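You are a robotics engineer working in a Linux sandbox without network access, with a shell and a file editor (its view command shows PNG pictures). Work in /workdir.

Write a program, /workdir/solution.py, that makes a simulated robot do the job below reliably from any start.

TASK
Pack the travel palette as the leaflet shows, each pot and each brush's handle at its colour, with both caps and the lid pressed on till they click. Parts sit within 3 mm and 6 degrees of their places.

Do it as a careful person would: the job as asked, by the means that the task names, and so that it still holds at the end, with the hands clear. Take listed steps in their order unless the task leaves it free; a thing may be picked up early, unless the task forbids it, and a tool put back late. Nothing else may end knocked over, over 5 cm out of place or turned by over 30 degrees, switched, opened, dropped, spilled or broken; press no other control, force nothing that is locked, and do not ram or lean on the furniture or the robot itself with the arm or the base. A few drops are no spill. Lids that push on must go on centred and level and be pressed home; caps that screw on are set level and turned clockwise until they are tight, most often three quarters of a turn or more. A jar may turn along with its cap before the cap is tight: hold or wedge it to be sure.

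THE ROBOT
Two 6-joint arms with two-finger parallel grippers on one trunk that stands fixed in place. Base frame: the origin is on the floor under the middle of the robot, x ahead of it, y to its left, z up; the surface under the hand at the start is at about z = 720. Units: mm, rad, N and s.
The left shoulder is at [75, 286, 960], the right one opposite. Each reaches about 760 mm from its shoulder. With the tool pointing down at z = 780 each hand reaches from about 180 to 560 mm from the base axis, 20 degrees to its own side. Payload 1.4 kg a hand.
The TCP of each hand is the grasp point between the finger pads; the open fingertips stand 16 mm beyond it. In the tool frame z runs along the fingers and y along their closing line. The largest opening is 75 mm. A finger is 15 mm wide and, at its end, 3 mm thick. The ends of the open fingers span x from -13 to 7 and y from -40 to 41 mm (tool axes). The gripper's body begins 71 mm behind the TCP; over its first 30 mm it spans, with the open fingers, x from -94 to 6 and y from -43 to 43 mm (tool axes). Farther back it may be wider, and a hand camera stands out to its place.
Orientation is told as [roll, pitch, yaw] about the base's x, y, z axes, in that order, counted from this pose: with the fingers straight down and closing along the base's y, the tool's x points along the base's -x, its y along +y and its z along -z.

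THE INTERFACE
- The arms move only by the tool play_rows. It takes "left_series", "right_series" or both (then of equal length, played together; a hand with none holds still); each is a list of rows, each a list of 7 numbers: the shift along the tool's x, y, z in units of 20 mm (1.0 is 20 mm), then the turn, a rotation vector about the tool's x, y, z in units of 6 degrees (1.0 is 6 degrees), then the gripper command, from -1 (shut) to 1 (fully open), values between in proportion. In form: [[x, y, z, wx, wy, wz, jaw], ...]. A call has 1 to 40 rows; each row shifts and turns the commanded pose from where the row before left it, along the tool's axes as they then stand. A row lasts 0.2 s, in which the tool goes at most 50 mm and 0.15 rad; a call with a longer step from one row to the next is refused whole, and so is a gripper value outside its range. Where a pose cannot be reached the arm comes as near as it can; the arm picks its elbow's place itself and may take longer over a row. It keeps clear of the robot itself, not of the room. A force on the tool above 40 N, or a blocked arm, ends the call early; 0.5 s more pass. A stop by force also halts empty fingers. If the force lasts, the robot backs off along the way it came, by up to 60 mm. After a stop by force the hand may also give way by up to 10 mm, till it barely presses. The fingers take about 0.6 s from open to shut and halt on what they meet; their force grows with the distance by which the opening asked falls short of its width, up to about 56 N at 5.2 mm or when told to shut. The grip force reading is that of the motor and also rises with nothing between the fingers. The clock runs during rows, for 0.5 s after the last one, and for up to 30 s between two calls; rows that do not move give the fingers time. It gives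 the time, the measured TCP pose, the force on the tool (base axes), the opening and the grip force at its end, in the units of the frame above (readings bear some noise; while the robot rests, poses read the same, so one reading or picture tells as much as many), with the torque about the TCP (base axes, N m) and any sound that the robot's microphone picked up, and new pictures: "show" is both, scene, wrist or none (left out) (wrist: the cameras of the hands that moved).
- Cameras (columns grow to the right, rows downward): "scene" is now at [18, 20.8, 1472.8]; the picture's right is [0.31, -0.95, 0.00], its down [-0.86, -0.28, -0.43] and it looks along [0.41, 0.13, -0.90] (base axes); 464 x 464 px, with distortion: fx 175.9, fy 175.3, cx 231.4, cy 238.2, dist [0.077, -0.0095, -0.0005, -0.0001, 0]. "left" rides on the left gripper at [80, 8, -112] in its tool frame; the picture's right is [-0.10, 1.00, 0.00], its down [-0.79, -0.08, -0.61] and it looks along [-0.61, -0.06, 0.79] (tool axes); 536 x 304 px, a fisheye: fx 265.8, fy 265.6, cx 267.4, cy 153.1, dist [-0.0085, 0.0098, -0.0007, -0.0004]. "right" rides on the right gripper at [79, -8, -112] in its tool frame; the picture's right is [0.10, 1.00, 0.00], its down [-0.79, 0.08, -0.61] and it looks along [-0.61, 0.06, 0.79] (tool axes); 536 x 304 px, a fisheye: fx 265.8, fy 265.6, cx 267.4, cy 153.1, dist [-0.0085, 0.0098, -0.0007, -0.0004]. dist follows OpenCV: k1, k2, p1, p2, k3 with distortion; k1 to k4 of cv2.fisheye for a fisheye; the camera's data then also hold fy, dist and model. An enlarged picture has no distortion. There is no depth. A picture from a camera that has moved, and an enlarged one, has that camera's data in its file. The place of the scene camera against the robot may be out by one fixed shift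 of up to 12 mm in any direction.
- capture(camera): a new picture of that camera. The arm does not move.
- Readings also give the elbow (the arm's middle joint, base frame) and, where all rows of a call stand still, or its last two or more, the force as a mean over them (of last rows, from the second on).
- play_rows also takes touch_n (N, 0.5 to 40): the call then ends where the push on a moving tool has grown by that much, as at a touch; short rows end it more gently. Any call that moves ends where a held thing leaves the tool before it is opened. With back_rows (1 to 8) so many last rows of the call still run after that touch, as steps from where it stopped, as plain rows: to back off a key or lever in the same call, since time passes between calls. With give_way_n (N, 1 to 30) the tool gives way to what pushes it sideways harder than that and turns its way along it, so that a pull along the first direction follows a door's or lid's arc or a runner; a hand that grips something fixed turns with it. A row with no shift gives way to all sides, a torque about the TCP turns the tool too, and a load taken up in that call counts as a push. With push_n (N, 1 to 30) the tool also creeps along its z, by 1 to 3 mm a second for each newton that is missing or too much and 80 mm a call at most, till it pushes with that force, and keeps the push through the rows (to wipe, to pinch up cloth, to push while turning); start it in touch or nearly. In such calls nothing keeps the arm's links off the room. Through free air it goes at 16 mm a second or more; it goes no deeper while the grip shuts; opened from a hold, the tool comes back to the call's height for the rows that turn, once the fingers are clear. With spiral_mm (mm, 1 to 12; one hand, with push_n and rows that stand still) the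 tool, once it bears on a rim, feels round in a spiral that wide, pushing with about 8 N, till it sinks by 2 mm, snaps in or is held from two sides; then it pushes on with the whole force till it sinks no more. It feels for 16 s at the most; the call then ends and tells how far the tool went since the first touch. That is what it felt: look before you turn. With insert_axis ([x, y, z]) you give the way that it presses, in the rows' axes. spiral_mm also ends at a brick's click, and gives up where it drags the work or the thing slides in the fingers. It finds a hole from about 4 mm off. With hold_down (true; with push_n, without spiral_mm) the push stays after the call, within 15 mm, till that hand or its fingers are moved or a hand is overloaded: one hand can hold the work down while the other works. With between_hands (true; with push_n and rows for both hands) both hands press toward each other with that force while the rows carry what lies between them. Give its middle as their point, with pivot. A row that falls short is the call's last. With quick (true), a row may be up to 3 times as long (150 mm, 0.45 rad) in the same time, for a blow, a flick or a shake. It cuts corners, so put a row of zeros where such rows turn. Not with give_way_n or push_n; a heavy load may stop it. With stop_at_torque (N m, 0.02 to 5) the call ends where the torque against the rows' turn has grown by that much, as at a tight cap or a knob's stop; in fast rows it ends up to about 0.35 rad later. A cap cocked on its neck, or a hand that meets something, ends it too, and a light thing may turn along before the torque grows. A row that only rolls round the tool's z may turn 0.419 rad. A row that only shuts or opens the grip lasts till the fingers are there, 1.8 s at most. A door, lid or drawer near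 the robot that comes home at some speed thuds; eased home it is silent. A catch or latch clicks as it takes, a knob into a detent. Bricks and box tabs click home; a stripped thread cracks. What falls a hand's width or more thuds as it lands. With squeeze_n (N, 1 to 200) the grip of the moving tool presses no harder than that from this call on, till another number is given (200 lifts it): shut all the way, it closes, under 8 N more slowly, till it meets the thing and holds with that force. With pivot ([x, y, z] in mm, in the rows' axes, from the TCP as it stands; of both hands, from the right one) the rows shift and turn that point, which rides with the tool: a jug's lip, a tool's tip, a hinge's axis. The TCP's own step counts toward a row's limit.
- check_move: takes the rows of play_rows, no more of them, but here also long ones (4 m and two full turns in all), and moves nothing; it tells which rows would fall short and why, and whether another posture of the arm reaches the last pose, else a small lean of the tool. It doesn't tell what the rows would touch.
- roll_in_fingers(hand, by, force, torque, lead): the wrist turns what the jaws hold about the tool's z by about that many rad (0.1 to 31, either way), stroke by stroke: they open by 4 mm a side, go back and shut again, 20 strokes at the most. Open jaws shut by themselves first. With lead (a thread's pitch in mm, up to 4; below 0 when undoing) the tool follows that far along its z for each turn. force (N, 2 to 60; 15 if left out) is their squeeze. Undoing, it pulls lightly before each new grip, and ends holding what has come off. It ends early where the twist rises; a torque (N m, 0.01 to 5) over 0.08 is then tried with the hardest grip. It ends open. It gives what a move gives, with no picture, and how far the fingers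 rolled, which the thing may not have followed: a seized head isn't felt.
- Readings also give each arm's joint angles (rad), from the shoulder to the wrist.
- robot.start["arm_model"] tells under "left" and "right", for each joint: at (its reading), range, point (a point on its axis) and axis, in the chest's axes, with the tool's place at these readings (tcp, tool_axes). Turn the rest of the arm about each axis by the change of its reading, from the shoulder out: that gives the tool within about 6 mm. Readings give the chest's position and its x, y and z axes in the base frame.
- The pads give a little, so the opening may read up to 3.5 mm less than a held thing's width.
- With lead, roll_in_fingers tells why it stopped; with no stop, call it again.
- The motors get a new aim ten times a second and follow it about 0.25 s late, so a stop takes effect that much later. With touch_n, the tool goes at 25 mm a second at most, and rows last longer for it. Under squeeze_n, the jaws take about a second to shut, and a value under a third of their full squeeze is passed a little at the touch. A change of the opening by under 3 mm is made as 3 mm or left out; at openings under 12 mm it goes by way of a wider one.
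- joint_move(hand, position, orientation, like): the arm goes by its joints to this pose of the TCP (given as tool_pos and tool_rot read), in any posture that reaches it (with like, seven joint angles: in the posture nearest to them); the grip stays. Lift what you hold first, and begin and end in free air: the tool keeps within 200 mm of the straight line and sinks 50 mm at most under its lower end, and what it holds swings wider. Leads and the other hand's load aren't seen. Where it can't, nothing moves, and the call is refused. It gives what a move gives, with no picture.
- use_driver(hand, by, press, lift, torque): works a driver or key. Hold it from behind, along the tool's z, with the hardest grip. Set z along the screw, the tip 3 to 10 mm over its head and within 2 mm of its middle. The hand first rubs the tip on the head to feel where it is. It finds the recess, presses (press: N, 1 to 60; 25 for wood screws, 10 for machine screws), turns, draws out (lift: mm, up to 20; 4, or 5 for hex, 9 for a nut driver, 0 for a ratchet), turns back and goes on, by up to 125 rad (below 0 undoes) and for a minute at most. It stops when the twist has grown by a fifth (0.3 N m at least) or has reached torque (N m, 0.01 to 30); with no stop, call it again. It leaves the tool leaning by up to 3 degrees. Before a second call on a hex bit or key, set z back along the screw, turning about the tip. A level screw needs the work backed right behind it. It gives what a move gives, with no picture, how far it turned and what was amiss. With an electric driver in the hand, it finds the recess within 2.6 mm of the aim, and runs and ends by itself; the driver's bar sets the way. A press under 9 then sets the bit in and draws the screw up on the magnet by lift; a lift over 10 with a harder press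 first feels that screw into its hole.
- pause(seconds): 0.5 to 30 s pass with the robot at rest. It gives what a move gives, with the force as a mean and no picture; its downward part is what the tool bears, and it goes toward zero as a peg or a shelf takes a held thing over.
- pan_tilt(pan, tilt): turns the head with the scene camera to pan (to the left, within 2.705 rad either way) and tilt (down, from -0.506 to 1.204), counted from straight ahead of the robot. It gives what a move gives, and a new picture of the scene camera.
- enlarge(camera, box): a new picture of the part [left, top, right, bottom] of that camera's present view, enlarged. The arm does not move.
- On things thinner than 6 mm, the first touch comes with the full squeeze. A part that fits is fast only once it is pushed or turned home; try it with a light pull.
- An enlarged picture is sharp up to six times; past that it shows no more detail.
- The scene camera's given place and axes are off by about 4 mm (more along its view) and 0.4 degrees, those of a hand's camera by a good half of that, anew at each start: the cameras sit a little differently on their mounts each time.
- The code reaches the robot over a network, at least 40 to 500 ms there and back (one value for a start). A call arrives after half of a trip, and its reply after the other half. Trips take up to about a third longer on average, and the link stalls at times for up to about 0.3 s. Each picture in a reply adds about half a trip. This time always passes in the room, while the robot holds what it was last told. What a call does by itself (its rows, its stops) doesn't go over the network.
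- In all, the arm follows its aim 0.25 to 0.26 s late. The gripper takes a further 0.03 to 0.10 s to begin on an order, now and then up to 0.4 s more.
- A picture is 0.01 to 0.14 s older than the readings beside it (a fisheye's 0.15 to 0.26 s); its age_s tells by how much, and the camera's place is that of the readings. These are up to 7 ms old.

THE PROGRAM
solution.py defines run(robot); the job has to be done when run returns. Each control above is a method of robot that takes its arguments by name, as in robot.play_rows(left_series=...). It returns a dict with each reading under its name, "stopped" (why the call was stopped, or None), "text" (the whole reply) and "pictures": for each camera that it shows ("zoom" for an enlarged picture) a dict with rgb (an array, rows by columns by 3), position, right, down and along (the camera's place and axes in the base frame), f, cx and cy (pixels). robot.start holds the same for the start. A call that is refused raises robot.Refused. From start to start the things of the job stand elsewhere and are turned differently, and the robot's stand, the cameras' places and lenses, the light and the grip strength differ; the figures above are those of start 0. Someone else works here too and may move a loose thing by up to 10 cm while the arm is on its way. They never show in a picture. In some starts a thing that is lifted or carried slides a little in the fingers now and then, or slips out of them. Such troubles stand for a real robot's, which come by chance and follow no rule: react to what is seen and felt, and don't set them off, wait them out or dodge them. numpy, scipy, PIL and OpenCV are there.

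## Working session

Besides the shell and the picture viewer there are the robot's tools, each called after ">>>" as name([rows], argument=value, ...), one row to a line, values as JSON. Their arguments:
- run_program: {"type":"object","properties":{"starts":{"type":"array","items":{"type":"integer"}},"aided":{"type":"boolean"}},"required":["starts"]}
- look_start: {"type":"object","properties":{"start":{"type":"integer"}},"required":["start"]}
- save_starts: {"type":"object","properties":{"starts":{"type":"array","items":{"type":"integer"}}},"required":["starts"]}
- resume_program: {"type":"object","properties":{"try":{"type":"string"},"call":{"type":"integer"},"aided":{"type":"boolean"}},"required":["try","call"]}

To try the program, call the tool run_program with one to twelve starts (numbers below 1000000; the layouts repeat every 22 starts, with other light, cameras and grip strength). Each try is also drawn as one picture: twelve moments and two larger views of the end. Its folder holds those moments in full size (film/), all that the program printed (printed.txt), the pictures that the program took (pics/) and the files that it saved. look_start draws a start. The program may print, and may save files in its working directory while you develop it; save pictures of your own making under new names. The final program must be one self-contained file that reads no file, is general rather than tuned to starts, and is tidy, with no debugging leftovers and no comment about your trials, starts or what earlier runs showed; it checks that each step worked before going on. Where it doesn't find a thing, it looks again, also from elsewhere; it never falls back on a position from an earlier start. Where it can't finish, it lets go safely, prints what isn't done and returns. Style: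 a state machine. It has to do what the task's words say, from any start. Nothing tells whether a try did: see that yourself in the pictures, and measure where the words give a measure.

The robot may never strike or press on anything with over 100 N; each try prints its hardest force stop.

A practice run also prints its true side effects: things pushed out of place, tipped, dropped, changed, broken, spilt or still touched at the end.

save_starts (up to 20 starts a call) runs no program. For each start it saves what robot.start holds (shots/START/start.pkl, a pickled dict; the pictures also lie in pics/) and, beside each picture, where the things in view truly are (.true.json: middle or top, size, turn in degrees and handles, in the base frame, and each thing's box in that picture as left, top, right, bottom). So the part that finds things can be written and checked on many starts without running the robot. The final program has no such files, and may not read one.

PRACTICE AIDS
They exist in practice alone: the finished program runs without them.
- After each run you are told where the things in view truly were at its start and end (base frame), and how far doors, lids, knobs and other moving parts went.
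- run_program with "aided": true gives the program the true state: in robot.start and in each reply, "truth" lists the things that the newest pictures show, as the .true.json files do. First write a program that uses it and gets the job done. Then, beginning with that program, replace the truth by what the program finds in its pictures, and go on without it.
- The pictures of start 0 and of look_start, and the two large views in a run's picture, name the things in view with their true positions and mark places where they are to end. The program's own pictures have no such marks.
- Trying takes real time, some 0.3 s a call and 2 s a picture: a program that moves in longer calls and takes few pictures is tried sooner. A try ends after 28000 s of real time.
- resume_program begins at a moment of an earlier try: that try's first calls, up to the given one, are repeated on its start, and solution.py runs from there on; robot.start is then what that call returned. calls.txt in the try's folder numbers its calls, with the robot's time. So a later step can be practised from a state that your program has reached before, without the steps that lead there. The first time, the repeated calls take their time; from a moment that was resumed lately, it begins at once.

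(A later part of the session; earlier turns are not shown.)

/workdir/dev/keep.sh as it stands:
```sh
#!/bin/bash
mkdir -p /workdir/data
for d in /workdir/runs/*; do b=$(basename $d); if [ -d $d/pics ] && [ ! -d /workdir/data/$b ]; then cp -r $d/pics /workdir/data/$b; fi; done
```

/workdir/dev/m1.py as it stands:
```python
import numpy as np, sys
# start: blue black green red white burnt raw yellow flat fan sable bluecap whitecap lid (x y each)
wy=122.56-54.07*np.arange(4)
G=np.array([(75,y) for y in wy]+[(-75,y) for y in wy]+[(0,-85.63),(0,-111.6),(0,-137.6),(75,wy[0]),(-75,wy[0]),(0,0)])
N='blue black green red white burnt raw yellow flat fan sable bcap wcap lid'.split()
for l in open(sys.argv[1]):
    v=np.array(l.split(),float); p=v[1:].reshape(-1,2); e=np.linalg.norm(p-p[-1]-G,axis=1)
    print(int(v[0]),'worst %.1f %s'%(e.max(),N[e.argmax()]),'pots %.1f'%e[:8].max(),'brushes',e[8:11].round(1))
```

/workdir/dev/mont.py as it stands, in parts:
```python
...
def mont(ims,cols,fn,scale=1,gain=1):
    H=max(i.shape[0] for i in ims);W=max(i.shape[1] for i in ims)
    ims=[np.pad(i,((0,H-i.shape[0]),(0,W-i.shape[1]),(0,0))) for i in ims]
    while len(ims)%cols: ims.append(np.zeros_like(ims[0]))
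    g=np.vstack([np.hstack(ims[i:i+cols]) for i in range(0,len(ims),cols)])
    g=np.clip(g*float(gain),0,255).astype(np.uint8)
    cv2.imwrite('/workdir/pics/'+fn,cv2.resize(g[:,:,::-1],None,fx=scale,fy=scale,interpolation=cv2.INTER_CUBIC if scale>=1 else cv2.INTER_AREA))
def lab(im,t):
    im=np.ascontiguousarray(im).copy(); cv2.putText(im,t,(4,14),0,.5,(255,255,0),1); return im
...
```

View /workdir/runs/028_start885/film.png

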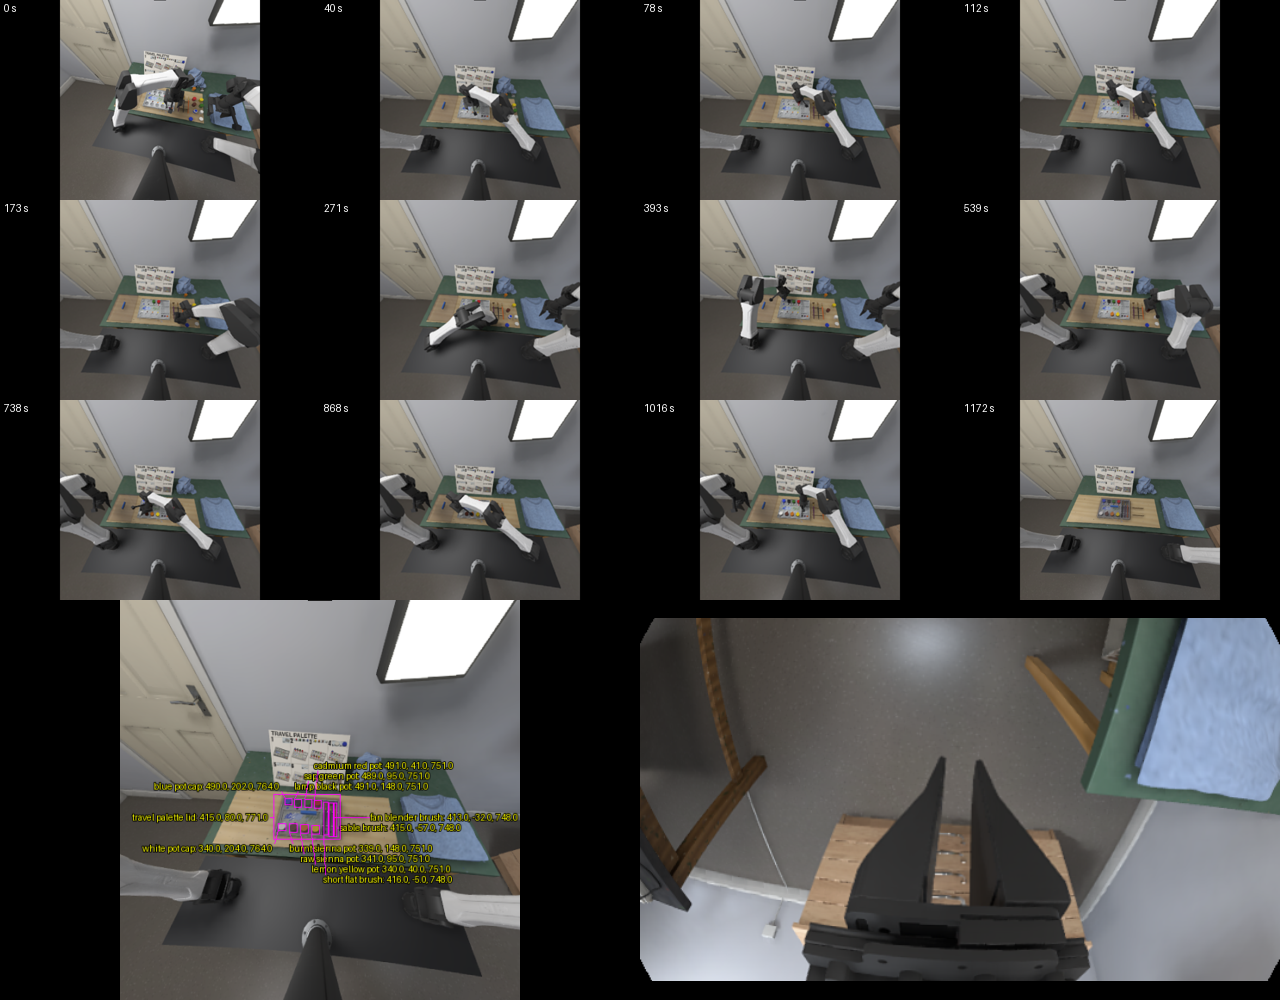

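>>> run_program(starts=[891,892,893,894,895,896,897,898,899,900,901], aided=false)

```text
start 891: the program ran to its end; ended at 873 s after 561 calls; force stops 0; side effects: none; picture: runs/029_start891/film.png
truly, at the start (base frame, mm): cobalt blue pot middle [300.0, -115.0, 745.0], turned -90.0 degrees; lamp black pot middle [495.0, -182.0, 747.0], turned -90.0 degrees; sap green pot middle [348.0, -207.0, 747.0], turned 0.0 degrees; cadmium red pot middle [430.0, -115.0, 747.0], turned -90.0 degrees; titanium white pot middle [300.0, -182.0, 745.0], turned -90.0 degrees; burnt sienna pot middle [365.0, -115.0, 747.0], turned -90.0 degrees; raw sienna pot middle [518.0, -85.0, 747.0], turned 166.0 degrees; lemon yellow pot middle [401.0, -182.0, 747.0], turned -165.0 degrees; short flat brush middle [358.0, -16.0, 749.0], turned -90.0 degrees; fan blender brush middle [357.0, 31.0, 749.0], turned -90.0 degrees; sable brush middle [358.0, -61.0, 749.0], turned -90.0 degrees; blue pot cap middle [194.0, -121.0, 733.0], turned -93.0 degrees; white pot cap middle [235.0, -182.0, 735.0], turned -90.0 degrees; travel palette lid middle [365.0, 545.0, 753.0], turned 0.0 degrees; palette tray middle [365.0, 230.0, 742.0], turned -90.0 degrees; palette board middle [365.0, 230.0, 735.0], turned -90.0 degrees
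truly, at the end (base frame, mm): cobalt blue pot middle [441.0, 353.0, 749.0], turned -66.0 degrees; lamp black pot middle [441.0, 298.0, 751.0], turned 6.0 degrees; sap green pot middle [441.0, 245.0, 751.0], turned 59.0 degrees; cadmium red pot middle [440.0, 191.0, 751.0], turned -6.0 degrees; titanium white pot middle [291.0, 353.0, 749.0], turned 30.0 degrees; burnt sienna pot middle [290.0, 299.0, 751.0], turned -90.0 degrees; raw sienna pot middle [291.0, 245.0, 751.0], turned -158.0 degrees; lemon yellow pot middle [290.0, 191.0, 751.0], turned -141.0 degrees; short flat brush middle [365.0, 145.0, 748.0], turned -90.0 degrees; fan blender brush middle [366.0, 118.0, 748.0], turned -90.0 degrees; sable brush middle [366.0, 93.0, 748.0], turned -90.0 degrees; blue pot cap middle [441.0, 353.0, 764.0], turned -67.0 degrees; white pot cap middle [291.0, 353.0, 764.0], turned -114.0 degrees; travel palette lid middle [365.0, 230.0, 771.0], turned -90.0 degrees; folded blue t-shirt middle [384.0, -414.0, 749.0], turned -89.0 degrees
The palette is packed.

start 892: the program ran to its end; ended at 854 s after 581 calls; force stops 0; side effects: none; picture: runs/029_start892/film.png
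truly, at the start (base frame, mm): cobalt blue pot middle [350.0, -65.0, 745.0], turned -90.0 degrees; lamp black pot middle [557.0, -134.0, 747.0], turned 164.0 degrees; sap green pot middle [415.0, -132.0, 747.0], turned -90.0 degrees; cadmium red pot middle [521.0, -55.0, 747.0], turned 109.0 degrees; titanium white pot middle [350.0, -132.0, 745.0], turned -90.0 degrees; burnt sienna pot middle [461.0, -74.0, 747.0], turned 60.0 degrees; raw sienna pot middle [605.0, -53.0, 738.0], turned -170.0 degrees; lemon yellow pot middle [497.0, -143.0, 747.0], turned 39.0 degrees; short flat brush middle [408.0, 34.0, 749.0], turned -90.0 degrees; fan blender brush middle [407.0, 81.0, 749.0], turned -90.0 degrees; sable brush middle [408.0, -11.0, 749.0], turned -90.0 degrees; blue pot cap middle [268.0, -76.0, 735.0], turned -40.0 degrees; white pot cap middle [285.0, -132.0, 735.0], turned -90.0 degrees; travel palette lid middle [415.0, 595.0, 753.0], turned 0.0 degrees; palette tray middle [415.0, 280.0, 742.0], turned -90.0 degrees; palette board middle [415.0, 280.0, 735.0], turned -90.0 degrees
truly, at the end (base frame, mm): cobalt blue pot middle [491.0, 401.0, 749.0], turned -32.0 degrees; lamp black pot middle [491.0, 347.0, 751.0], turned -87.0 degrees; sap green pot middle [489.0, 294.0, 751.0], turned -42.0 degrees; cadmium red pot middle [490.0, 240.0, 751.0], turned -178.0 degrees; titanium white pot middle [340.0, 402.0, 749.0], turned 30.0 degrees; burnt sienna pot middle [340.0, 347.0, 751.0], turned 144.0 degrees; raw sienna pot middle [339.0, 294.0, 751.0], turned 11.0 degrees; lemon yellow pot middle [341.0, 239.0, 751.0], turned 159.0 degrees; short flat brush middle [416.0, 194.0, 748.0], turned -90.0 degrees; fan blender brush middle [414.0, 168.0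, 748.0], turned -90.0 degrees; sable brush middle [416.0, 142.0, 748.0], turned -90.0 degrees; blue pot cap middle [491.0, 401.0, 764.0], turned 33.0 degrees; white pot cap middle [340.0, 402.0, 764.0], turned -6.0 degrees; travel palette lid middle [415.0, 279.0, 771.0], turned -90.0 degrees
The palette is packed.

start 893: the program ran to its end; ended at 861 s after 663 calls; force stops 0; side effects: none; picture: runs/029_start893/film.png
truly, at the start (base frame, mm): cobalt blue pot middle [350.0, -265.0, 745.0], turned -90.0 degrees; lamp black pot middle [534.0, -335.0, 747.0], turned 95.0 degrees; sap green pot middle [415.0, -332.0, 747.0], turned -90.0 degrees; cadmium red pot middle [480.0, -265.0, 747.0], turned -90.0 degrees; titanium white pot middle [350.0, -332.0, 745.0], turned -90.0 degrees; burnt sienna pot middle [415.0, -265.0, 747.0], turned -90.0 degrees; raw sienna pot middle [543.0, -252.0, 747.0], turned -91.0 degrees; lemon yellow pot middle [480.0, -332.0, 747.0], turned -90.0 degrees; short flat brush middle [408.0, -166.0, 749.0], turned -90.0 degrees; fan blender brush middle [407.0, -119.0, 749.0], turned -90.0 degrees; sable brush middle [408.0, -211.0, 749.0], turned -90.0 degrees; blue pot cap middle [285.0, -265.0, 735.0], turned -90.0 degrees; white pot cap middle [285.0, -332.0, 735.0], turned -90.0 degrees; travel palette lid middle [415.0, 395.0, 753.0], turned 0.0 degrees; palette tray middle [415.0, 80.0, 742.0], turned -90.0 degrees; palette board middle [415.0, 80.0, 735.0], turned -90.0 degrees
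truly, at the end (base frame, mm): cobalt blue pot middle [489.0, 203.0, 749.0], turned -17.0 degrees; lamp black pot middle [491.0, 149.0, 751.0], turned -130.0 degrees; sap green pot middle [491.0, 95.0, 751.0], turned -54.0 degrees; cadmium red pot middle [491.0, 40.0, 751.0], turned -54.0 degrees; titanium white pot middle [341.0, 202.0, 749.0], turned -30.0 degrees; burnt sienna pot middle [340.0, 150.0, 751.0], turned -65.0 degrees; raw sienna pot middle [340.0, 94.0, 751.0], turned -67.0 degrees; lemon yellow pot middle [341.0, 40.0, 751.0], turned -41.0 degrees; short flat brush middle [415.0, -5.0, 748.0], turned -90.0 degrees; fan blender brush middle [416.0, -31.0, 748.0], turned -90.0 degrees; sable brush middle [415.0, -57.0, 748.0], turned -90.0 degrees; blue pot cap middle [489.0, 203.0, 764.0], turned -174.0 degrees; white pot cap middle [341.0, 202.0, 764.0], turned 43.0 degrees; travel palette lid middle [415.0, 80.0, 771.0], turned -90.0 degrees; folded blue t-shirt middle [434.0, -564.0, 749.0], turned -89.0 degrees; folded blue t-shirt middle [451.0, -559.0, 729.0], turned -91.0 degrees
The palette is packed.

start 894: the program ran to its end; ended at 1007 s after 707 calls; force stops 0; side effects: none; picture: runs/029_start894/film.png
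truly, at the start (base frame, mm): cobalt blue pot middle [350.0, -115.0, 745.0], turned -90.0 degrees; lamp black pot middle [545.0, -182.0, 747.0], turned -90.0 degrees; sap green pot middle [415.0, -182.0, 747.0], turned -90.0 degrees; cadmium red pot middle [480.0, -115.0, 747.0], turned -90.0 degrees; titanium white pot middle [350.0, -182.0, 745.0], turned -90.0 degrees; burnt sienna pot middle [415.0, -115.0, 747.0], turned -90.0 degrees; raw sienna pot middle [619.0, -126.0, 737.0], turned -89.0 degrees; lemon yellow pot middle [480.0, -182.0, 747.0], turned -90.0 degrees; short flat brush middle [408.0, -16.0, 749.0], turned -90.0 degrees; fan blender brush middle [407.0, 31.0, 749.0], turned -90.0 degrees; sable brush middle [408.0, -61.0, 749.0], turned -90.0 degrees; blue pot cap middle [246.0, -84.0, 734.0], turned -173.0 degrees; white pot cap middle [243.0, -193.0, 732.0], turned 19.0 degrees; travel palette lid middle [415.0, 545.0, 753.0], turned 0.0 degrees; palette tray middle [415.0, 230.0, 742.0], turned -90.0 degrees; palette board middle [415.0, 230.0, 735.0], turned -90.0 degrees
truly, at the end (base frame, mm): cobalt blue pot middle [490.0, 352.0, 749.0], turned -78.0 degrees; lamp black pot middle [491.0, 297.0, 751.0], turned 7.0 degrees; sap green pot middle [491.0, 243.0, 751.0], turned 9.0 degrees; cadmium red pot middle [490.0, 190.0, 751.0], turned 43.0 degrees; titanium white pot middle [340.0, 350.0, 749.0], turned -65.0 degrees; burnt sienna pot middle [340.0, 297.0, 751.0], turned -42.0 degrees; raw sienna pot middle [340.0, 243.0, 751.0], turned 43.0 degrees; lemon yellow pot middle [341.0, 190.0, 751.0], turned -41.0 degrees; short flat brush middle [415.0, 144.0, 748.0], turned -90.0 degrees; fan blender brush middle [416.0,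 117.0, 748.0], turned -90.0 degrees; sable brush middle [417.0, 92.0, 748.0], turned -90.0 degrees; blue pot cap middle [490.0, 352.0, 764.0], turned -139.0 degrees; white pot cap middle [340.0, 350.0, 764.0], turned 44.0 degrees; travel palette lid middle [415.0, 229.0, 771.0], turned -90.0 degrees
The palette is packed.

start 895: the program ran to its end; ended at 815 s after 591 calls; force stops 0; side effects: none; picture: runs/029_start895/film.png
truly, at the start (base frame, mm): cobalt blue pot middle [350.0, -65.0, 745.0], turned -90.0 degrees; lamp black pot middle [570.0, -144.0, 747.0], turned 18.0 degrees; sap green pot middle [415.0, -132.0, 747.0], turned -90.0 degrees; cadmium red pot middle [480.0, -65.0, 747.0], turned -90.0 degrees; titanium white pot middle [350.0, -132.0, 745.0], turned -90.0 degrees; burnt sienna pot middle [415.0, -65.0, 747.0], turned -90.0 degrees; raw sienna pot middle [566.0, -75.0, 747.0], turned 75.0 degrees; lemon yellow pot middle [480.0, -132.0, 747.0], turned -90.0 degrees; short flat brush middle [407.0, 34.0, 749.0], turned -90.0 degrees; fan blender brush middle [407.0, 81.0, 749.0], turned -90.0 degrees; sable brush middle [408.0, -11.0, 749.0], turned -90.0 degrees; blue pot cap middle [261.0, -67.0, 735.0], turned -42.0 degrees; white pot cap middle [285.0, -132.0, 735.0], turned -90.0 degrees; travel palette lid middle [415.0, 595.0, 753.0], turned 0.0 degrees; palette board middle [415.0, 280.0, 735.0], turned -90.0 degrees; palette tray middle [415.0, 280.0, 742.0], turned -90.0 degrees
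truly, at the end (base frame, mm): cobalt blue pot middle [489.0, 404.0, 749.0], turned -30.0 degrees; lamp black pot middle [490.0, 349.0, 751.0], turned -7.0 degrees; sap green pot middle [491.0, 296.0, 751.0], turned -42.0 degrees; cadmium red pot middle [491.0, 242.0, 751.0], turned -19.0 degrees; titanium white pot middle [341.0, 404.0, 749.0], turned 17.0 degrees; burnt sienna pot middle [341.0, 350.0, 751.0], turned -6.0 degrees; raw sienna pot middle [340.0, 296.0, 751.0], turned -129.0 degrees; lemon yellow pot middle [340.0, 242.0, 751.0], turned 42.0 degrees; short flat brush middle [415.0, 195.0, 748.0], turned -90.0 degrees; fan blender brush middle [416.0, 169.0, 748.0], turned -90.0 degrees; sable brush middle [416.0, 143.0, 748.0], turned -90.0 degrees; blue pot cap middle [489.0, 404.0, 764.0], turned 54.0 degrees; white pot cap middle [341.0, 404.0, 764.0], turned -5.0 degrees; travel palette lid middle [415.0, 281.0, 771.0], turned -90.0 degrees
The palette is packed.

start 896: the program ran to its end; ended at 1055 s after 730 calls; force stops 0; side effects: none; picture: runs/029_start896/film.png
truly, at the start (base frame, mm): cobalt blue pot middle [400.0, -215.0, 745.0], turned -90.0 degrees; lamp black pot middle [595.0, -282.0, 747.0], turned -90.0 degrees; sap green pot middle [465.0, -282.0, 747.0], turned -90.0 degrees; cadmium red pot middle [557.0, -206.0, 747.0], turned 96.0 degrees; titanium white pot middle [383.0, -308.0, 745.0], turned -179.0 degrees; burnt sienna pot middle [465.0, -215.0, 747.0], turned -90.0 degrees; raw sienna pot middle [666.0, -192.0, 738.0], turned 124.0 degrees; lemon yellow pot middle [530.0, -282.0, 747.0], turned -90.0 degrees; short flat brush middle [458.0, -116.0, 749.0], turned -90.0 degrees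; fan blender brush middle [457.0, -69.0, 749.0], turned -90.0 degrees; sable brush middle [458.0, -161.0, 749.0], turned -90.0 degrees; blue pot cap middle [339.0, -202.0, 735.0], turned 6.0 degrees; white pot cap middle [303.0, -276.0, 735.0], turned -1.0 degrees; travel palette lid middle [465.0, 445.0, 753.0], turned 0.0 degrees; palette tray middle [465.0, 130.0, 742.0], turned -90.0 degrees; palette board middle [465.0, 130.0, 735.0], turned -90.0 degrees
truly, at the end (base frame, mm): cobalt blue pot middle [540.0, 252.0, 749.0], turned -66.0 degrees; lamp black pot middle [539.0, 199.0, 751.0], turned -53.0 degrees; sap green pot middle [539.0, 144.0, 751.0], turned -66.0 degrees; cadmium red pot middle [541.0, 92.0, 751.0], turned -167.0 degrees; titanium white pot middle [389.0, 253.0, 749.0], turned -179.0 degrees; burnt sienna pot middle [391.0, 198.0, 751.0], turned -30.0 degrees; raw sienna pot middle [390.0, 146.0, 751.0], turned 113.0 degrees; lemon yellow pot middle [391.0, 91.0, 751.0], turned -42.0 degrees; short flat brush middle [464.0, 45.0, 748.0], turned -90.0 degrees; fan blender brush middle [464.0, 18.0, 748.0], turned -90.0 degrees; sable brush middle [466.0, -8.0, 748.0], turned -90.0 degrees; blue pot cap middle [540.0, 252.0, 764.0], turned -4.0 degrees; white pot cap middle [389.0, 253.0, 764.0], turned -48.0 degrees; travel palette lid middle [465.0, 130.0, 771.0], turned -90.0 degrees
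The palette is packed.

start 897: the program ran to its end; ended at 869 s after 599 calls; force stops 0; side effects: none; picture: runs/029_start897/film.png
truly, at the start (base frame, mm): cobalt blue pot middle [350.0, -115.0, 745.0], turned -90.0 degrees; lamp black pot middle [545.0, -182.0, 747.0], turned -90.0 degrees; sap green pot middle [415.0, -182.0, 747.0], turned -90.0 degrees; cadmium red pot middle [480.0, -115.0, 747.0], turned -90.0 degrees; titanium white pot middle [350.0, -182.0, 745.0], turned -90.0 degrees; burnt sienna pot middle [415.0, -115.0, 747.0], turned -90.0 degrees; raw sienna pot middle [579.0, -124.0, 747.0], turned -152.0 degrees; lemon yellow pot middle [480.0, -182.0, 747.0], turned -90.0 degrees; short flat brush middle [408.0, -16.0, 749.0], turned -90.0 degrees; fan blender brush middle [407.0, 31.0, 749.0], turned -90.0 degrees; sable brush middle [408.0, -61.0, 749.0], turned -90.0 degrees; blue pot cap middle [285.0, -115.0, 735.0], turned -90.0 degrees; white pot cap middle [241.0, -168.0, 732.0], turned 102.0 degrees; travel palette lid middle [415.0, 545.0, 753.0], turned 0.0 degrees; palette tray middle [415.0, 230.0, 742.0], turned -90.0 degrees; palette board middle [415.0, 230.0, 735.0], turned -90.0 degrees
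truly, at the end (base frame, mm): cobalt blue pot middle [491.0, 352.0, 749.0], turned -66.0 degrees; lamp black pot middle [490.0, 298.0, 751.0], turned -66.0 degrees; sap green pot middle [490.0, 244.0, 751.0], turned -6.0 degrees; cadmium red pot middle [489.0, 190.0, 751.0], turned 30.0 degrees; titanium white pot middle [340.0, 352.0, 749.0], turned -66.0 degrees; burnt sienna pot middle [340.0, 299.0, 751.0], turned -41.0 degrees; raw sienna pot middle [340.0, 245.0, 751.0], turned 4.0 degrees; lemon yellow pot middle [341.0, 192.0, 751.0], turned -42.0 degrees; short flat brush middle [415.0, 145.0, 748.0], turned -90.0 degrees; fan blender brush middle [415.0, 118.0, 748.0], turned -90.0 degrees; sable brush middle [415.0, 93.0, 748.0], turned -90.0 degrees; blue pot cap middle [491.0, 352.0, 764.0], turned -20.0 degrees; white pot cap middle [340.0, 352.0, 764.0], turned -165.0 degrees; travel palette lid middle [415.0, 230.0, 771.0], turned -90.0 degrees
The palette is packed.

start 898: the program ran to its end; ended at 777 s after 554 calls; force stops 0; side effects: none; picture: runs/029_start898/film.png
truly, at the start (base frame, mm): cobalt blue pot middle [350.0, -115.0, 745.0], turned -90.0 degrees; lamp black pot middle [543.0, -200.0, 747.0], turned -123.0 degrees; sap green pot middle [415.0, -182.0, 747.0], turned -90.0 degrees; cadmium red pot middle [491.0, -100.0, 747.0], turned 175.0 degrees; titanium white pot middle [350.0, -182.0, 745.0], turned -90.0 degrees; burnt sienna pot middle [415.0, -115.0, 747.0], turned -90.0 degrees; raw sienna pot middle [617.0, -50.0, 738.0], turned 142.0 degrees; lemon yellow pot middle [480.0, -182.0, 747.0], turned -90.0 degrees; short flat brush middle [408.0, -16.0, 749.0], turned -90.0 degrees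; fan blender brush middle [407.0, 31.0, 749.0], turned -90.0 degrees; sable brush middle [408.0, -61.0, 749.0], turned -90.0 degrees; blue pot cap middle [272.0, -76.0, 735.0], turned -99.0 degrees; white pot cap middle [268.0, -198.0, 735.0], turned 56.0 degrees; travel palette lid middle [415.0, 545.0, 753.0], turned 0.0 degrees; palette tray middle [415.0, 230.0, 742.0], turned -90.0 degrees; palette board middle [415.0, 230.0, 735.0], turned -90.0 degrees
truly, at the end (base frame, mm): cobalt blue pot middle [489.0, 353.0, 749.0], turned -20.0 degrees; lamp black pot middle [491.0, 298.0, 751.0], turned 47.0 degrees; sap green pot middle [491.0, 244.0, 751.0], turned -18.0 degrees; cadmium red pot middle [491.0, 191.0, 751.0], turned -101.0 degrees; titanium white pot middle [340.0, 352.0, 749.0], turned -65.0 degrees; burnt sienna pot middle [341.0, 299.0, 751.0], turned -42.0 degrees; raw sienna pot middle [341.0, 245.0, 751.0], turned -74.0 degrees; lemon yellow pot middle [340.0, 191.0, 751.0], turned -42.0 degrees; short flat brush middle [415.0, 144.0, 748.0], turned -90.0 degrees; fan blender brush middle [415.0, 118.0, 748.0], turned -90.0 degrees; sable brush middle [415.0, 93.0, 748.0], turned -90.0 degrees; blue pot cap middle [489.0, 353.0, 764.0], turned -27.0 degrees; white pot cap middle [340.0, 352.0, 764.0], turned 20.0 degrees; travel palette lid middle [415.0, 230.0, 771.0], turned -90.0 degrees
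The palette is packed.

start 899: the program ran to its end; ended at 1018 s after 700 calls; force stops 0; side effects: none; picture: runs/029_start899/film.png
truly, at the start (base frame, mm): cobalt blue pot middle [400.0, -115.0, 745.0], turned -90.0 degrees; lamp black pot middle [671.0, -191.0, 737.0], turned -93.0 degrees; sap green pot middle [465.0, -182.0, 747.0], turned -90.0 degrees; cadmium red pot middle [536.0, -125.0, 747.0], turned 8.0 degrees; titanium white pot middle [392.0, -183.0, 745.0], turned -164.0 degrees; burnt sienna pot middle [465.0, -115.0, 747.0], turned -90.0 degrees; raw sienna pot middle [661.0, -116.0, 738.0], turned -153.0 degrees; lemon yellow pot middle [530.0, -182.0, 747.0], turned -90.0 degrees; short flat brush middle [458.0, -16.0, 749.0], turned -90.0 degrees; fan blender brush middle [457.0, 31.0, 749.0], turned -90.0 degrees; sable brush middle [458.0, -61.0, 749.0], turned -90.0 degrees; blue pot cap middle [294.0, -110.0, 733.0], turned 90.0 degrees; white pot cap middle [335.0, -182.0, 735.0], turned -90.0 degrees; travel palette lid middle [465.0, 545.0, 753.0], turned 0.0 degrees; folded blue t-shirt middle [484.0, -414.0, 749.0], turned -89.0 degrees; folded blue t-shirt middle [501.0, -409.0, 729.0], turned -91.0 degrees
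truly, at the end (base frame, mm): cobalt blue pot middle [540.0, 353.0, 749.0], turned -81.0 degrees; lamp black pot middle [539.0, 298.0, 751.0], turned -19.0 degrees; sap green pot middle [540.0, 244.0, 751.0], turned 7.0 degrees; cadmium red pot middle [541.0, 190.0, 751.0], turned 92.0 degrees; titanium white pot middle [389.0, 352.0, 749.0], turned -33.0 degrees; burnt sienna pot middle [389.0, 298.0, 751.0], turned -6.0 degrees; raw sienna pot middle [389.0, 244.0, 751.0], turned -129.0 degrees; lemon yellow pot middle [389.0, 190.0, 751.0], turned 54.0 degrees; short flat brush middle [465.0, 143.0, 748.0], turned -90.0 degrees; fan blender brush middle [464.0, 118.0, 748.0], turned -90.0 degrees; sable brush middle [466.0, 91.0, 748.0], turned -90.0 degrees; blue pot cap middle [540.0, 353.0, 764.0], turned 158.0 degrees; white pot cap middle [389.0, 352.0, 764.0], turned 102.0 degrees; travel palette lid middle [465.0, 229.0, 771.0], turned -90.0 degrees
The palette is packed.

start 900: the program ran to its end; ended at 864 s after 538 calls; force stops 0; side effects: none; picture: runs/029_start900/film.png
truly, at the start (base frame, mm): cobalt blue pot middle [300.0, -65.0, 745.0], turned -90.0 degrees; lamp black pot middle [507.0, -138.0, 747.0], turned -89.0 degrees; sap green pot middle [365.0, -132.0, 747.0], turned -90.0 degrees; cadmium red pot middle [430.0, -65.0, 747.0], turned -90.0 degrees; titanium white pot middle [300.0, -132.0, 745.0], turned -90.0 degrees; burnt sienna pot middle [365.0, -65.0, 747.0], turned -90.0 degrees; raw sienna pot middle [568.0, -63.0, 737.0], turned 84.0 degrees; lemon yellow pot middle [430.0, -132.0, 747.0], turned -90.0 degrees; short flat brush middle [357.0, 34.0, 749.0], turned -90.0 degrees; fan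 blender brush middle [357.0, 81.0, 749.0], turned -90.0 degrees; sable brush middle [358.0, -11.0, 749.0], turned -90.0 degrees; blue pot cap middle [195.0, -60.0, 733.0], turned -60.0 degrees; white pot cap middle [235.0, -132.0, 735.0], turned -90.0 degrees; travel palette lid middle [365.0, 595.0, 753.0], turned 0.0 degrees; palette tray middle [365.0, 280.0, 742.0], turned -90.0 degrees; palette board middle [365.0, 280.0, 735.0], turned -90.0 degrees
truly, at the end (base frame, mm): cobalt blue pot middle [441.0, 403.0, 749.0], turned -18.0 degrees; lamp black pot middle [441.0, 348.0, 751.0], turned -41.0 degrees; sap green pot middle [441.0, 294.0, 751.0], turned -30.0 degrees; cadmium red pot middle [440.0, 242.0, 751.0], turned -6.0 degrees; titanium white pot middle [290.0, 403.0, 749.0], turned 19.0 degrees; burnt sienna pot middle [290.0, 349.0, 751.0], turned 43.0 degrees; raw sienna pot middle [289.0, 294.0, 751.0], turned -89.0 degrees; lemon yellow pot middle [291.0, 240.0, 751.0], turned -102.0 degrees; short flat brush middle [366.0, 194.0, 748.0], turned -90.0 degrees; fan blender brush middle [366.0, 168.0, 748.0], turned -90.0 degrees; sable brush middle [366.0, 142.0, 748.0], turned -90.0 degrees; blue pot cap middle [441.0, 403.0, 764.0], turned 29.0 degrees; white pot cap middle [290.0, 403.0, 764.0], turned -102.0 degrees; travel palette lid middle [365.0, 280.0, 771.0], turned -90.0 degrees
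The palette is packed.

start 901: the program ran to its end; ended at 1005 s after 723 calls; force stops 0; side effects: none; picture: runs/029_start901/film.png
truly, at the start (base frame, mm): cobalt blue pot middle [400.0, -215.0, 745.0], turned -90.0 degrees; lamp black pot middle [619.0, -287.0, 747.0], turned 163.0 degrees; sap green pot middle [465.0, -282.0, 747.0], turned -90.0 degrees; cadmium red pot middle [530.0, -215.0, 747.0], turned -90.0 degrees; titanium white pot middle [400.0, -282.0, 745.0], turned -90.0 degrees; burnt sienna pot middle [465.0, -215.0, 747.0], turned -90.0 degrees; raw sienna pot middle [669.0, -207.0, 738.0], turned -13.0 degrees; lemon yellow pot middle [530.0, -282.0, 747.0], turned -90.0 degrees; short flat brush middle [458.0, -116.0, 749.0], turned -90.0 degrees; fan blender brush middle [457.0, -69.0, 749.0], turned -90.0 degrees; sable brush middle [458.0, -161.0, 749.0], turned -90.0 degrees; blue pot cap middle [338.0, -181.0, 735.0], turned -157.0 degrees; white pot cap middle [339.0, -271.0, 735.0], turned -157.0 degrees; travel palette lid middle [465.0, 445.0, 753.0], turned 0.0 degrees; palette tray middle [465.0, 130.0, 742.0], turned -90.0 degrees; palette board middle [465.0, 130.0, 735.0], turned -90.0 degrees
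truly, at the end (base frame, mm): cobalt blue pot middle [539.0, 252.0, 749.0], turned -79.0 degrees; lamp black pot middle [539.0, 198.0, 751.0], turned -173.0 degrees; sap green pot middle [540.0, 144.0, 751.0], turned -78.0 degrees; cadmium red pot middle [541.0, 90.0, 751.0], turned -66.0 degrees; titanium white pot middle [390.0, 253.0, 749.0], turned -114.0 degrees; burnt sienna pot middle [390.0, 198.0, 751.0], turned -42.0 degrees; raw sienna pot middle [391.0, 146.0, 751.0], turned -25.0 degrees; lemon yellow pot middle [391.0, 91.0, 751.0], turned -42.0 degrees; short flat brush middle [465.0, 44.0, 748.0], turned -90.0 degrees; fan blender brush middle [465.0, 19.0, 748.0], turned -90.0 degrees; sable brush middle [467.0, -6.0, 748.0], turned -90.0 degrees; blue pot cap middle [539.0, 252.0, 764.0], turned 178.0 degrees; white pot cap middle [390.0, 253.0, 764.0], turned -156.0 degrees; travel palette lid middle [465.0, 131.0, 771.0], turned -90.0 degrees
The palette is packed.
```

```bash
cd /workdir/dev; ./keep.sh; cat mont.py; for s in 885 890; do echo $s; awk '{print $1,$4}' ../runs/028_start$s/calls.txt | awk '$2=="enlarge"{c++; if(c==3) printf "%s ", $1; next}{c=0}'; echo; done; ls ../runs/028_start890/pics | head -30 | tr '\n' ' '
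```

```text
import pickle,sys,cv2,numpy as np,glob
def load(run):
    d=sorted(glob.glob('/workdir/runs/%s*'%run))[-1]; return pickle.load(open(d+'/log.pkl','rb'))
def mont(ims,cols,fn,scale=1,gain=1):
    H=max(i.shape[0] for i in ims);W=max(i.shape[1] for i in ims)
    ims=[np.pad(i,((0,H-i.shape[0]),(0,W-i.shape[1]),(0,0))) for i in ims]
    while len(ims)%cols: ims.append(np.zeros_like(ims[0]))
    g=np.vstack([np.hstack(ims[i:i+cols]) for i in range(0,len(ims),cols)])
    g=np.clip(g*float(gain),0,255).astype(np.uint8)
    cv2.imwrite('/workdir/pics/'+fn,cv2.resize(g[:,:,::-1],None,fx=scale,fy=scale,interpolation=cv2.INTER_CUBIC if scale>=1 else cv2.INTER_AREA))
def lab(im,t):
    im=np.ascontiguousarray(im).copy(); cv2.putText(im,t,(4,14),0,.5,(255,255,0),1); return im
def scat(x,y,xl,yl,title='',size=(260,220),cols=None):
    im=np.full((size[1],size[0],3),255,np.uint8); f=lambda a,b:(int((a-xl[0])/(xl[1]-xl[0])*size[0]),int(size[1]-(b-yl[0])/(yl[1]-yl[0])*size[1]))
    st=10**np.floor(np.log10((yl[1]-yl[0])/2))
    for g in np.arange(np.ceil(yl[0]/st)*st,yl[1],st): cv2.line(im,f(xl[0],g),f(xl[1],g),(225,225,225) if abs(g)>1e-9 else (120,120,120))
    cv2.line(im,f(0,yl[0]),f(0,yl[1]),(120,120,120)); cv2.rectangle(im,(0,0),(size[0]-1,size[1]-1),0)
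    for i,(a,b) in enumerate(zip(x,y)): cv2.circle(im,f(np.clip(a,*xl),np.clip(b,*yl)),2,(200,0,0) if cols is None else tuple(int(v) for v in cols[i]),-1)
    cv2.putText(im,title,(4,14),0,.45,(0,0,200),1); return im
885
8 677 
890
8 30 44 672 
000_left.json 000_left.png 000_right.json 000_right.png 000_scene.json 000_scene.png 004_scene.json 004_scene.png 005_zoom.json 005_zoom.png 006_scene.json 006_scene.png 007_zoom.json 007_zoom.png 008_zoom.json 008_zoom.png 009_zoom.json 009_zoom.png 010_zoom.json 010_zoom.png 015_zoom.json 015_zoom.png 017_zoom.json 017_zoom.png 020_zoom.json 020_zoom.png 022_zoom.json 022_zoom.png 025_zoom.json 025_zoom.png 
```

```bash
cd /workdir/dev; cat > end029.txt <<'E'
891 441 353 441 298 441 245 440 191 291 353 290 299 291 245 290 191 365 145 366 118 366 93 441 353 291 353 365 230
892 491 401 491 347 489 294 490 240 340 402 340 347 339 294 341 239 416 194 414 168 416 142 491 401 340 402 415 279
893 489 203 491 149 491 95 491 40 341 202 340 150 340 94 341 40 415 -5 416 -31 415 -57 489 203 341 202 415 80
894 490 352 491 297 491 243 490 190 340 350 340 297 340 243 341 190 415 144 416 117 417 92 490 352 340 350 415 229
895 489 404 490 349 491 296 491 242 341 404 341 350 340 296 340 242 415 195 416 169 416 143 489 404 341 404 415 281
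896 540 252 539 199 539 144 541 92 389 253 391 198 390 146 391 91 464 45 464 18 466 -8 540 252 389 253 465 130
897 491 352 490 298 490 244 489 190 340 352 340 299 340 245 341 192 415 145 415 118 415 93 491 352 340 352 415 230
898 489 353 491 298 491 244 491 191 340 352 341 299 341 245 340 191 415 144 415 118 415 93 489 353 340 352 415 230
899 540 353 539 298 540 244 541 190 389 352 389 298 389 244 389 190 465 143 464 118 466 91 540 353 389 352 465 229
900 441 403 441 348 441 294 440 242 290 403 290 349 289 294 291 240 366 194 366 168 366 142 441 403 290 403 365 280
901 539 252 539 198 540 144 541 90 390 253 390 198 391 146 391 91 465 44 465 19 467 -6 539 252 390 253 465 131
E
python m1.py end029.txt
cat > m2.py <<'E'
import sys,glob,cv2,numpy as np
from mont import mont,lab
ims=[]
for a in sys.argv[1:]:
    run,ns=a.split(':'); d='/workdir/runs/'+run
    calls=[int(l.split()[0]) for l in open(d+'/calls.txt') if l.split()[-1] in('enlarge','pan_tilt')]
    fs=[f for f in sorted(glob.glob(d+'/pics/*.png'),key=lambda f:int(f.split('/')[-1].split('_')[0])) if '/000_' not in f]
    assert len(fs)==len(calls)
    for n in map(int,ns.split(',')):
        i=int(np.argmin(np.abs(np.array(calls)-n))); im=cv2.imread(fs[i])[:,:,::-1]
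        k=min(320/im.shape[1],200/im.shape[0]); ims.append(lab(cv2.resize(im,None,fx=k,fy=k,interpolation=cv2.INTER_AREA),'%s #%d'%(run[-3:],calls[i])))
mont(ims,4,'m.png')
E
awk '$4=="enlarge" && $1>9 && $1<70 {printf "%s ", $1}' ../runs/028_start890/calls.txt; echo; awk '$4=="enlarge" && $2>690 && $2<900 {printf "%s ", $1}' ../runs/028_start885/calls.txt
```

```text
891 worst 1.2 sable pots 1.2 brushes [0.6 1.1 1.2]
892 worst 1.2 flat pots 1.2 brushes [1.2 1.2 1.2]
893 worst 1.5 burnt pots 1.5 brushes [0.6 1.2 0.6]
894 worst 2.1 sable pots 1.6 brushes [0.6 1.1 2.1]
895 worst 1.2 red pots 1.2 brushes [0.4 1.1 1.1]
896 worst 1.9 red pots 1.9 brushes [1.2 1.1 1.1]
897 worst 1.9 yellow pots 1.9 brushes [0.6 0.4 0.6]
898 worst 1.2 red pots 1.2 brushes [0.4 0.4 0.6]
899 worst 1.4 blue pots 1.4 brushes [0.4 1.2 1.1]
900 worst 1.7 red pots 1.7 brushes [1.1 1.1 1.1]
901 worst 2.1 sable pots 1.9 brushes [1.4 0.4 2.1]
12 14 16 18 20 23 28 29 30 32 34 37 42 43 44 46 49 57 59 61 66 
421 426 440 443 459 462 476 481 498 508 510 513 520 524 539 
```

```bash
cd /workdir/dev; python m2.py 028_start890:20,23,32,34,37,46,49,61 028_start885:421,440,462,481,498,513,524,539
```

```text
(no output)
```

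View /workdir/pics/m.png

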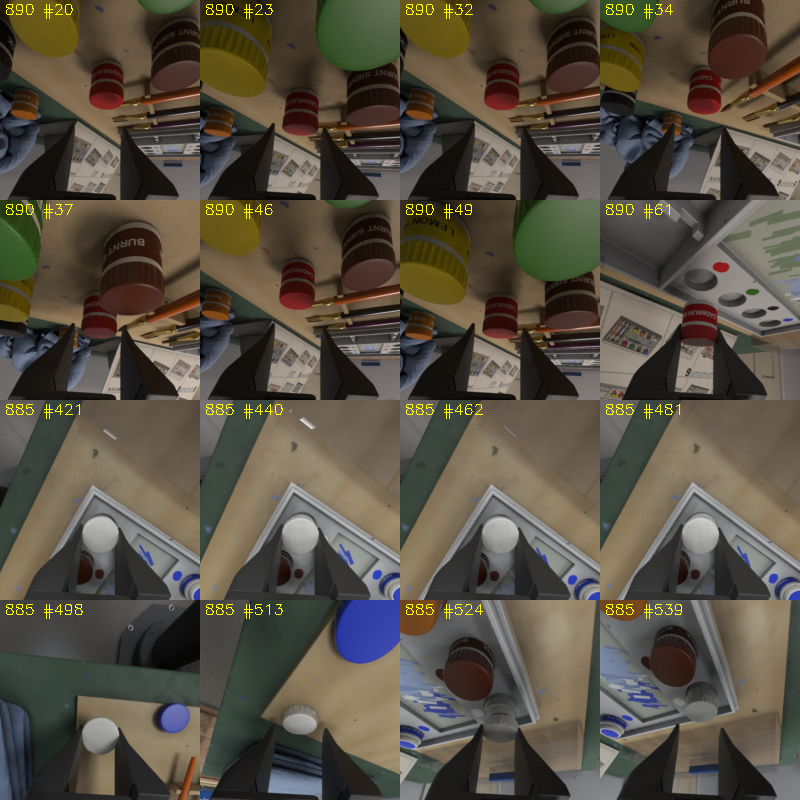

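```bash
cd /workdir; md5sum solution.py runs/028_start880/solution.py runs/029_start901/solution.py; cat runs/02[89]_*/printed.txt | sort | uniq -c; tail -3 solution.py
```

```text
eb4f6630866519f295f8c42326d7e43a  solution.py
eb4f6630866519f295f8c42326d7e43a  runs/028_start880/solution.py
eb4f6630866519f295f8c42326d7e43a  runs/029_start901/solution.py
     22 The palette is packed.
      2 Trouble in grasp: the cadmium red pot isn't between the fingers
      1 Trouble in lift_again: the white pot cap doesn't go into its place

def run(robot):
    Packer(robot).run()
```

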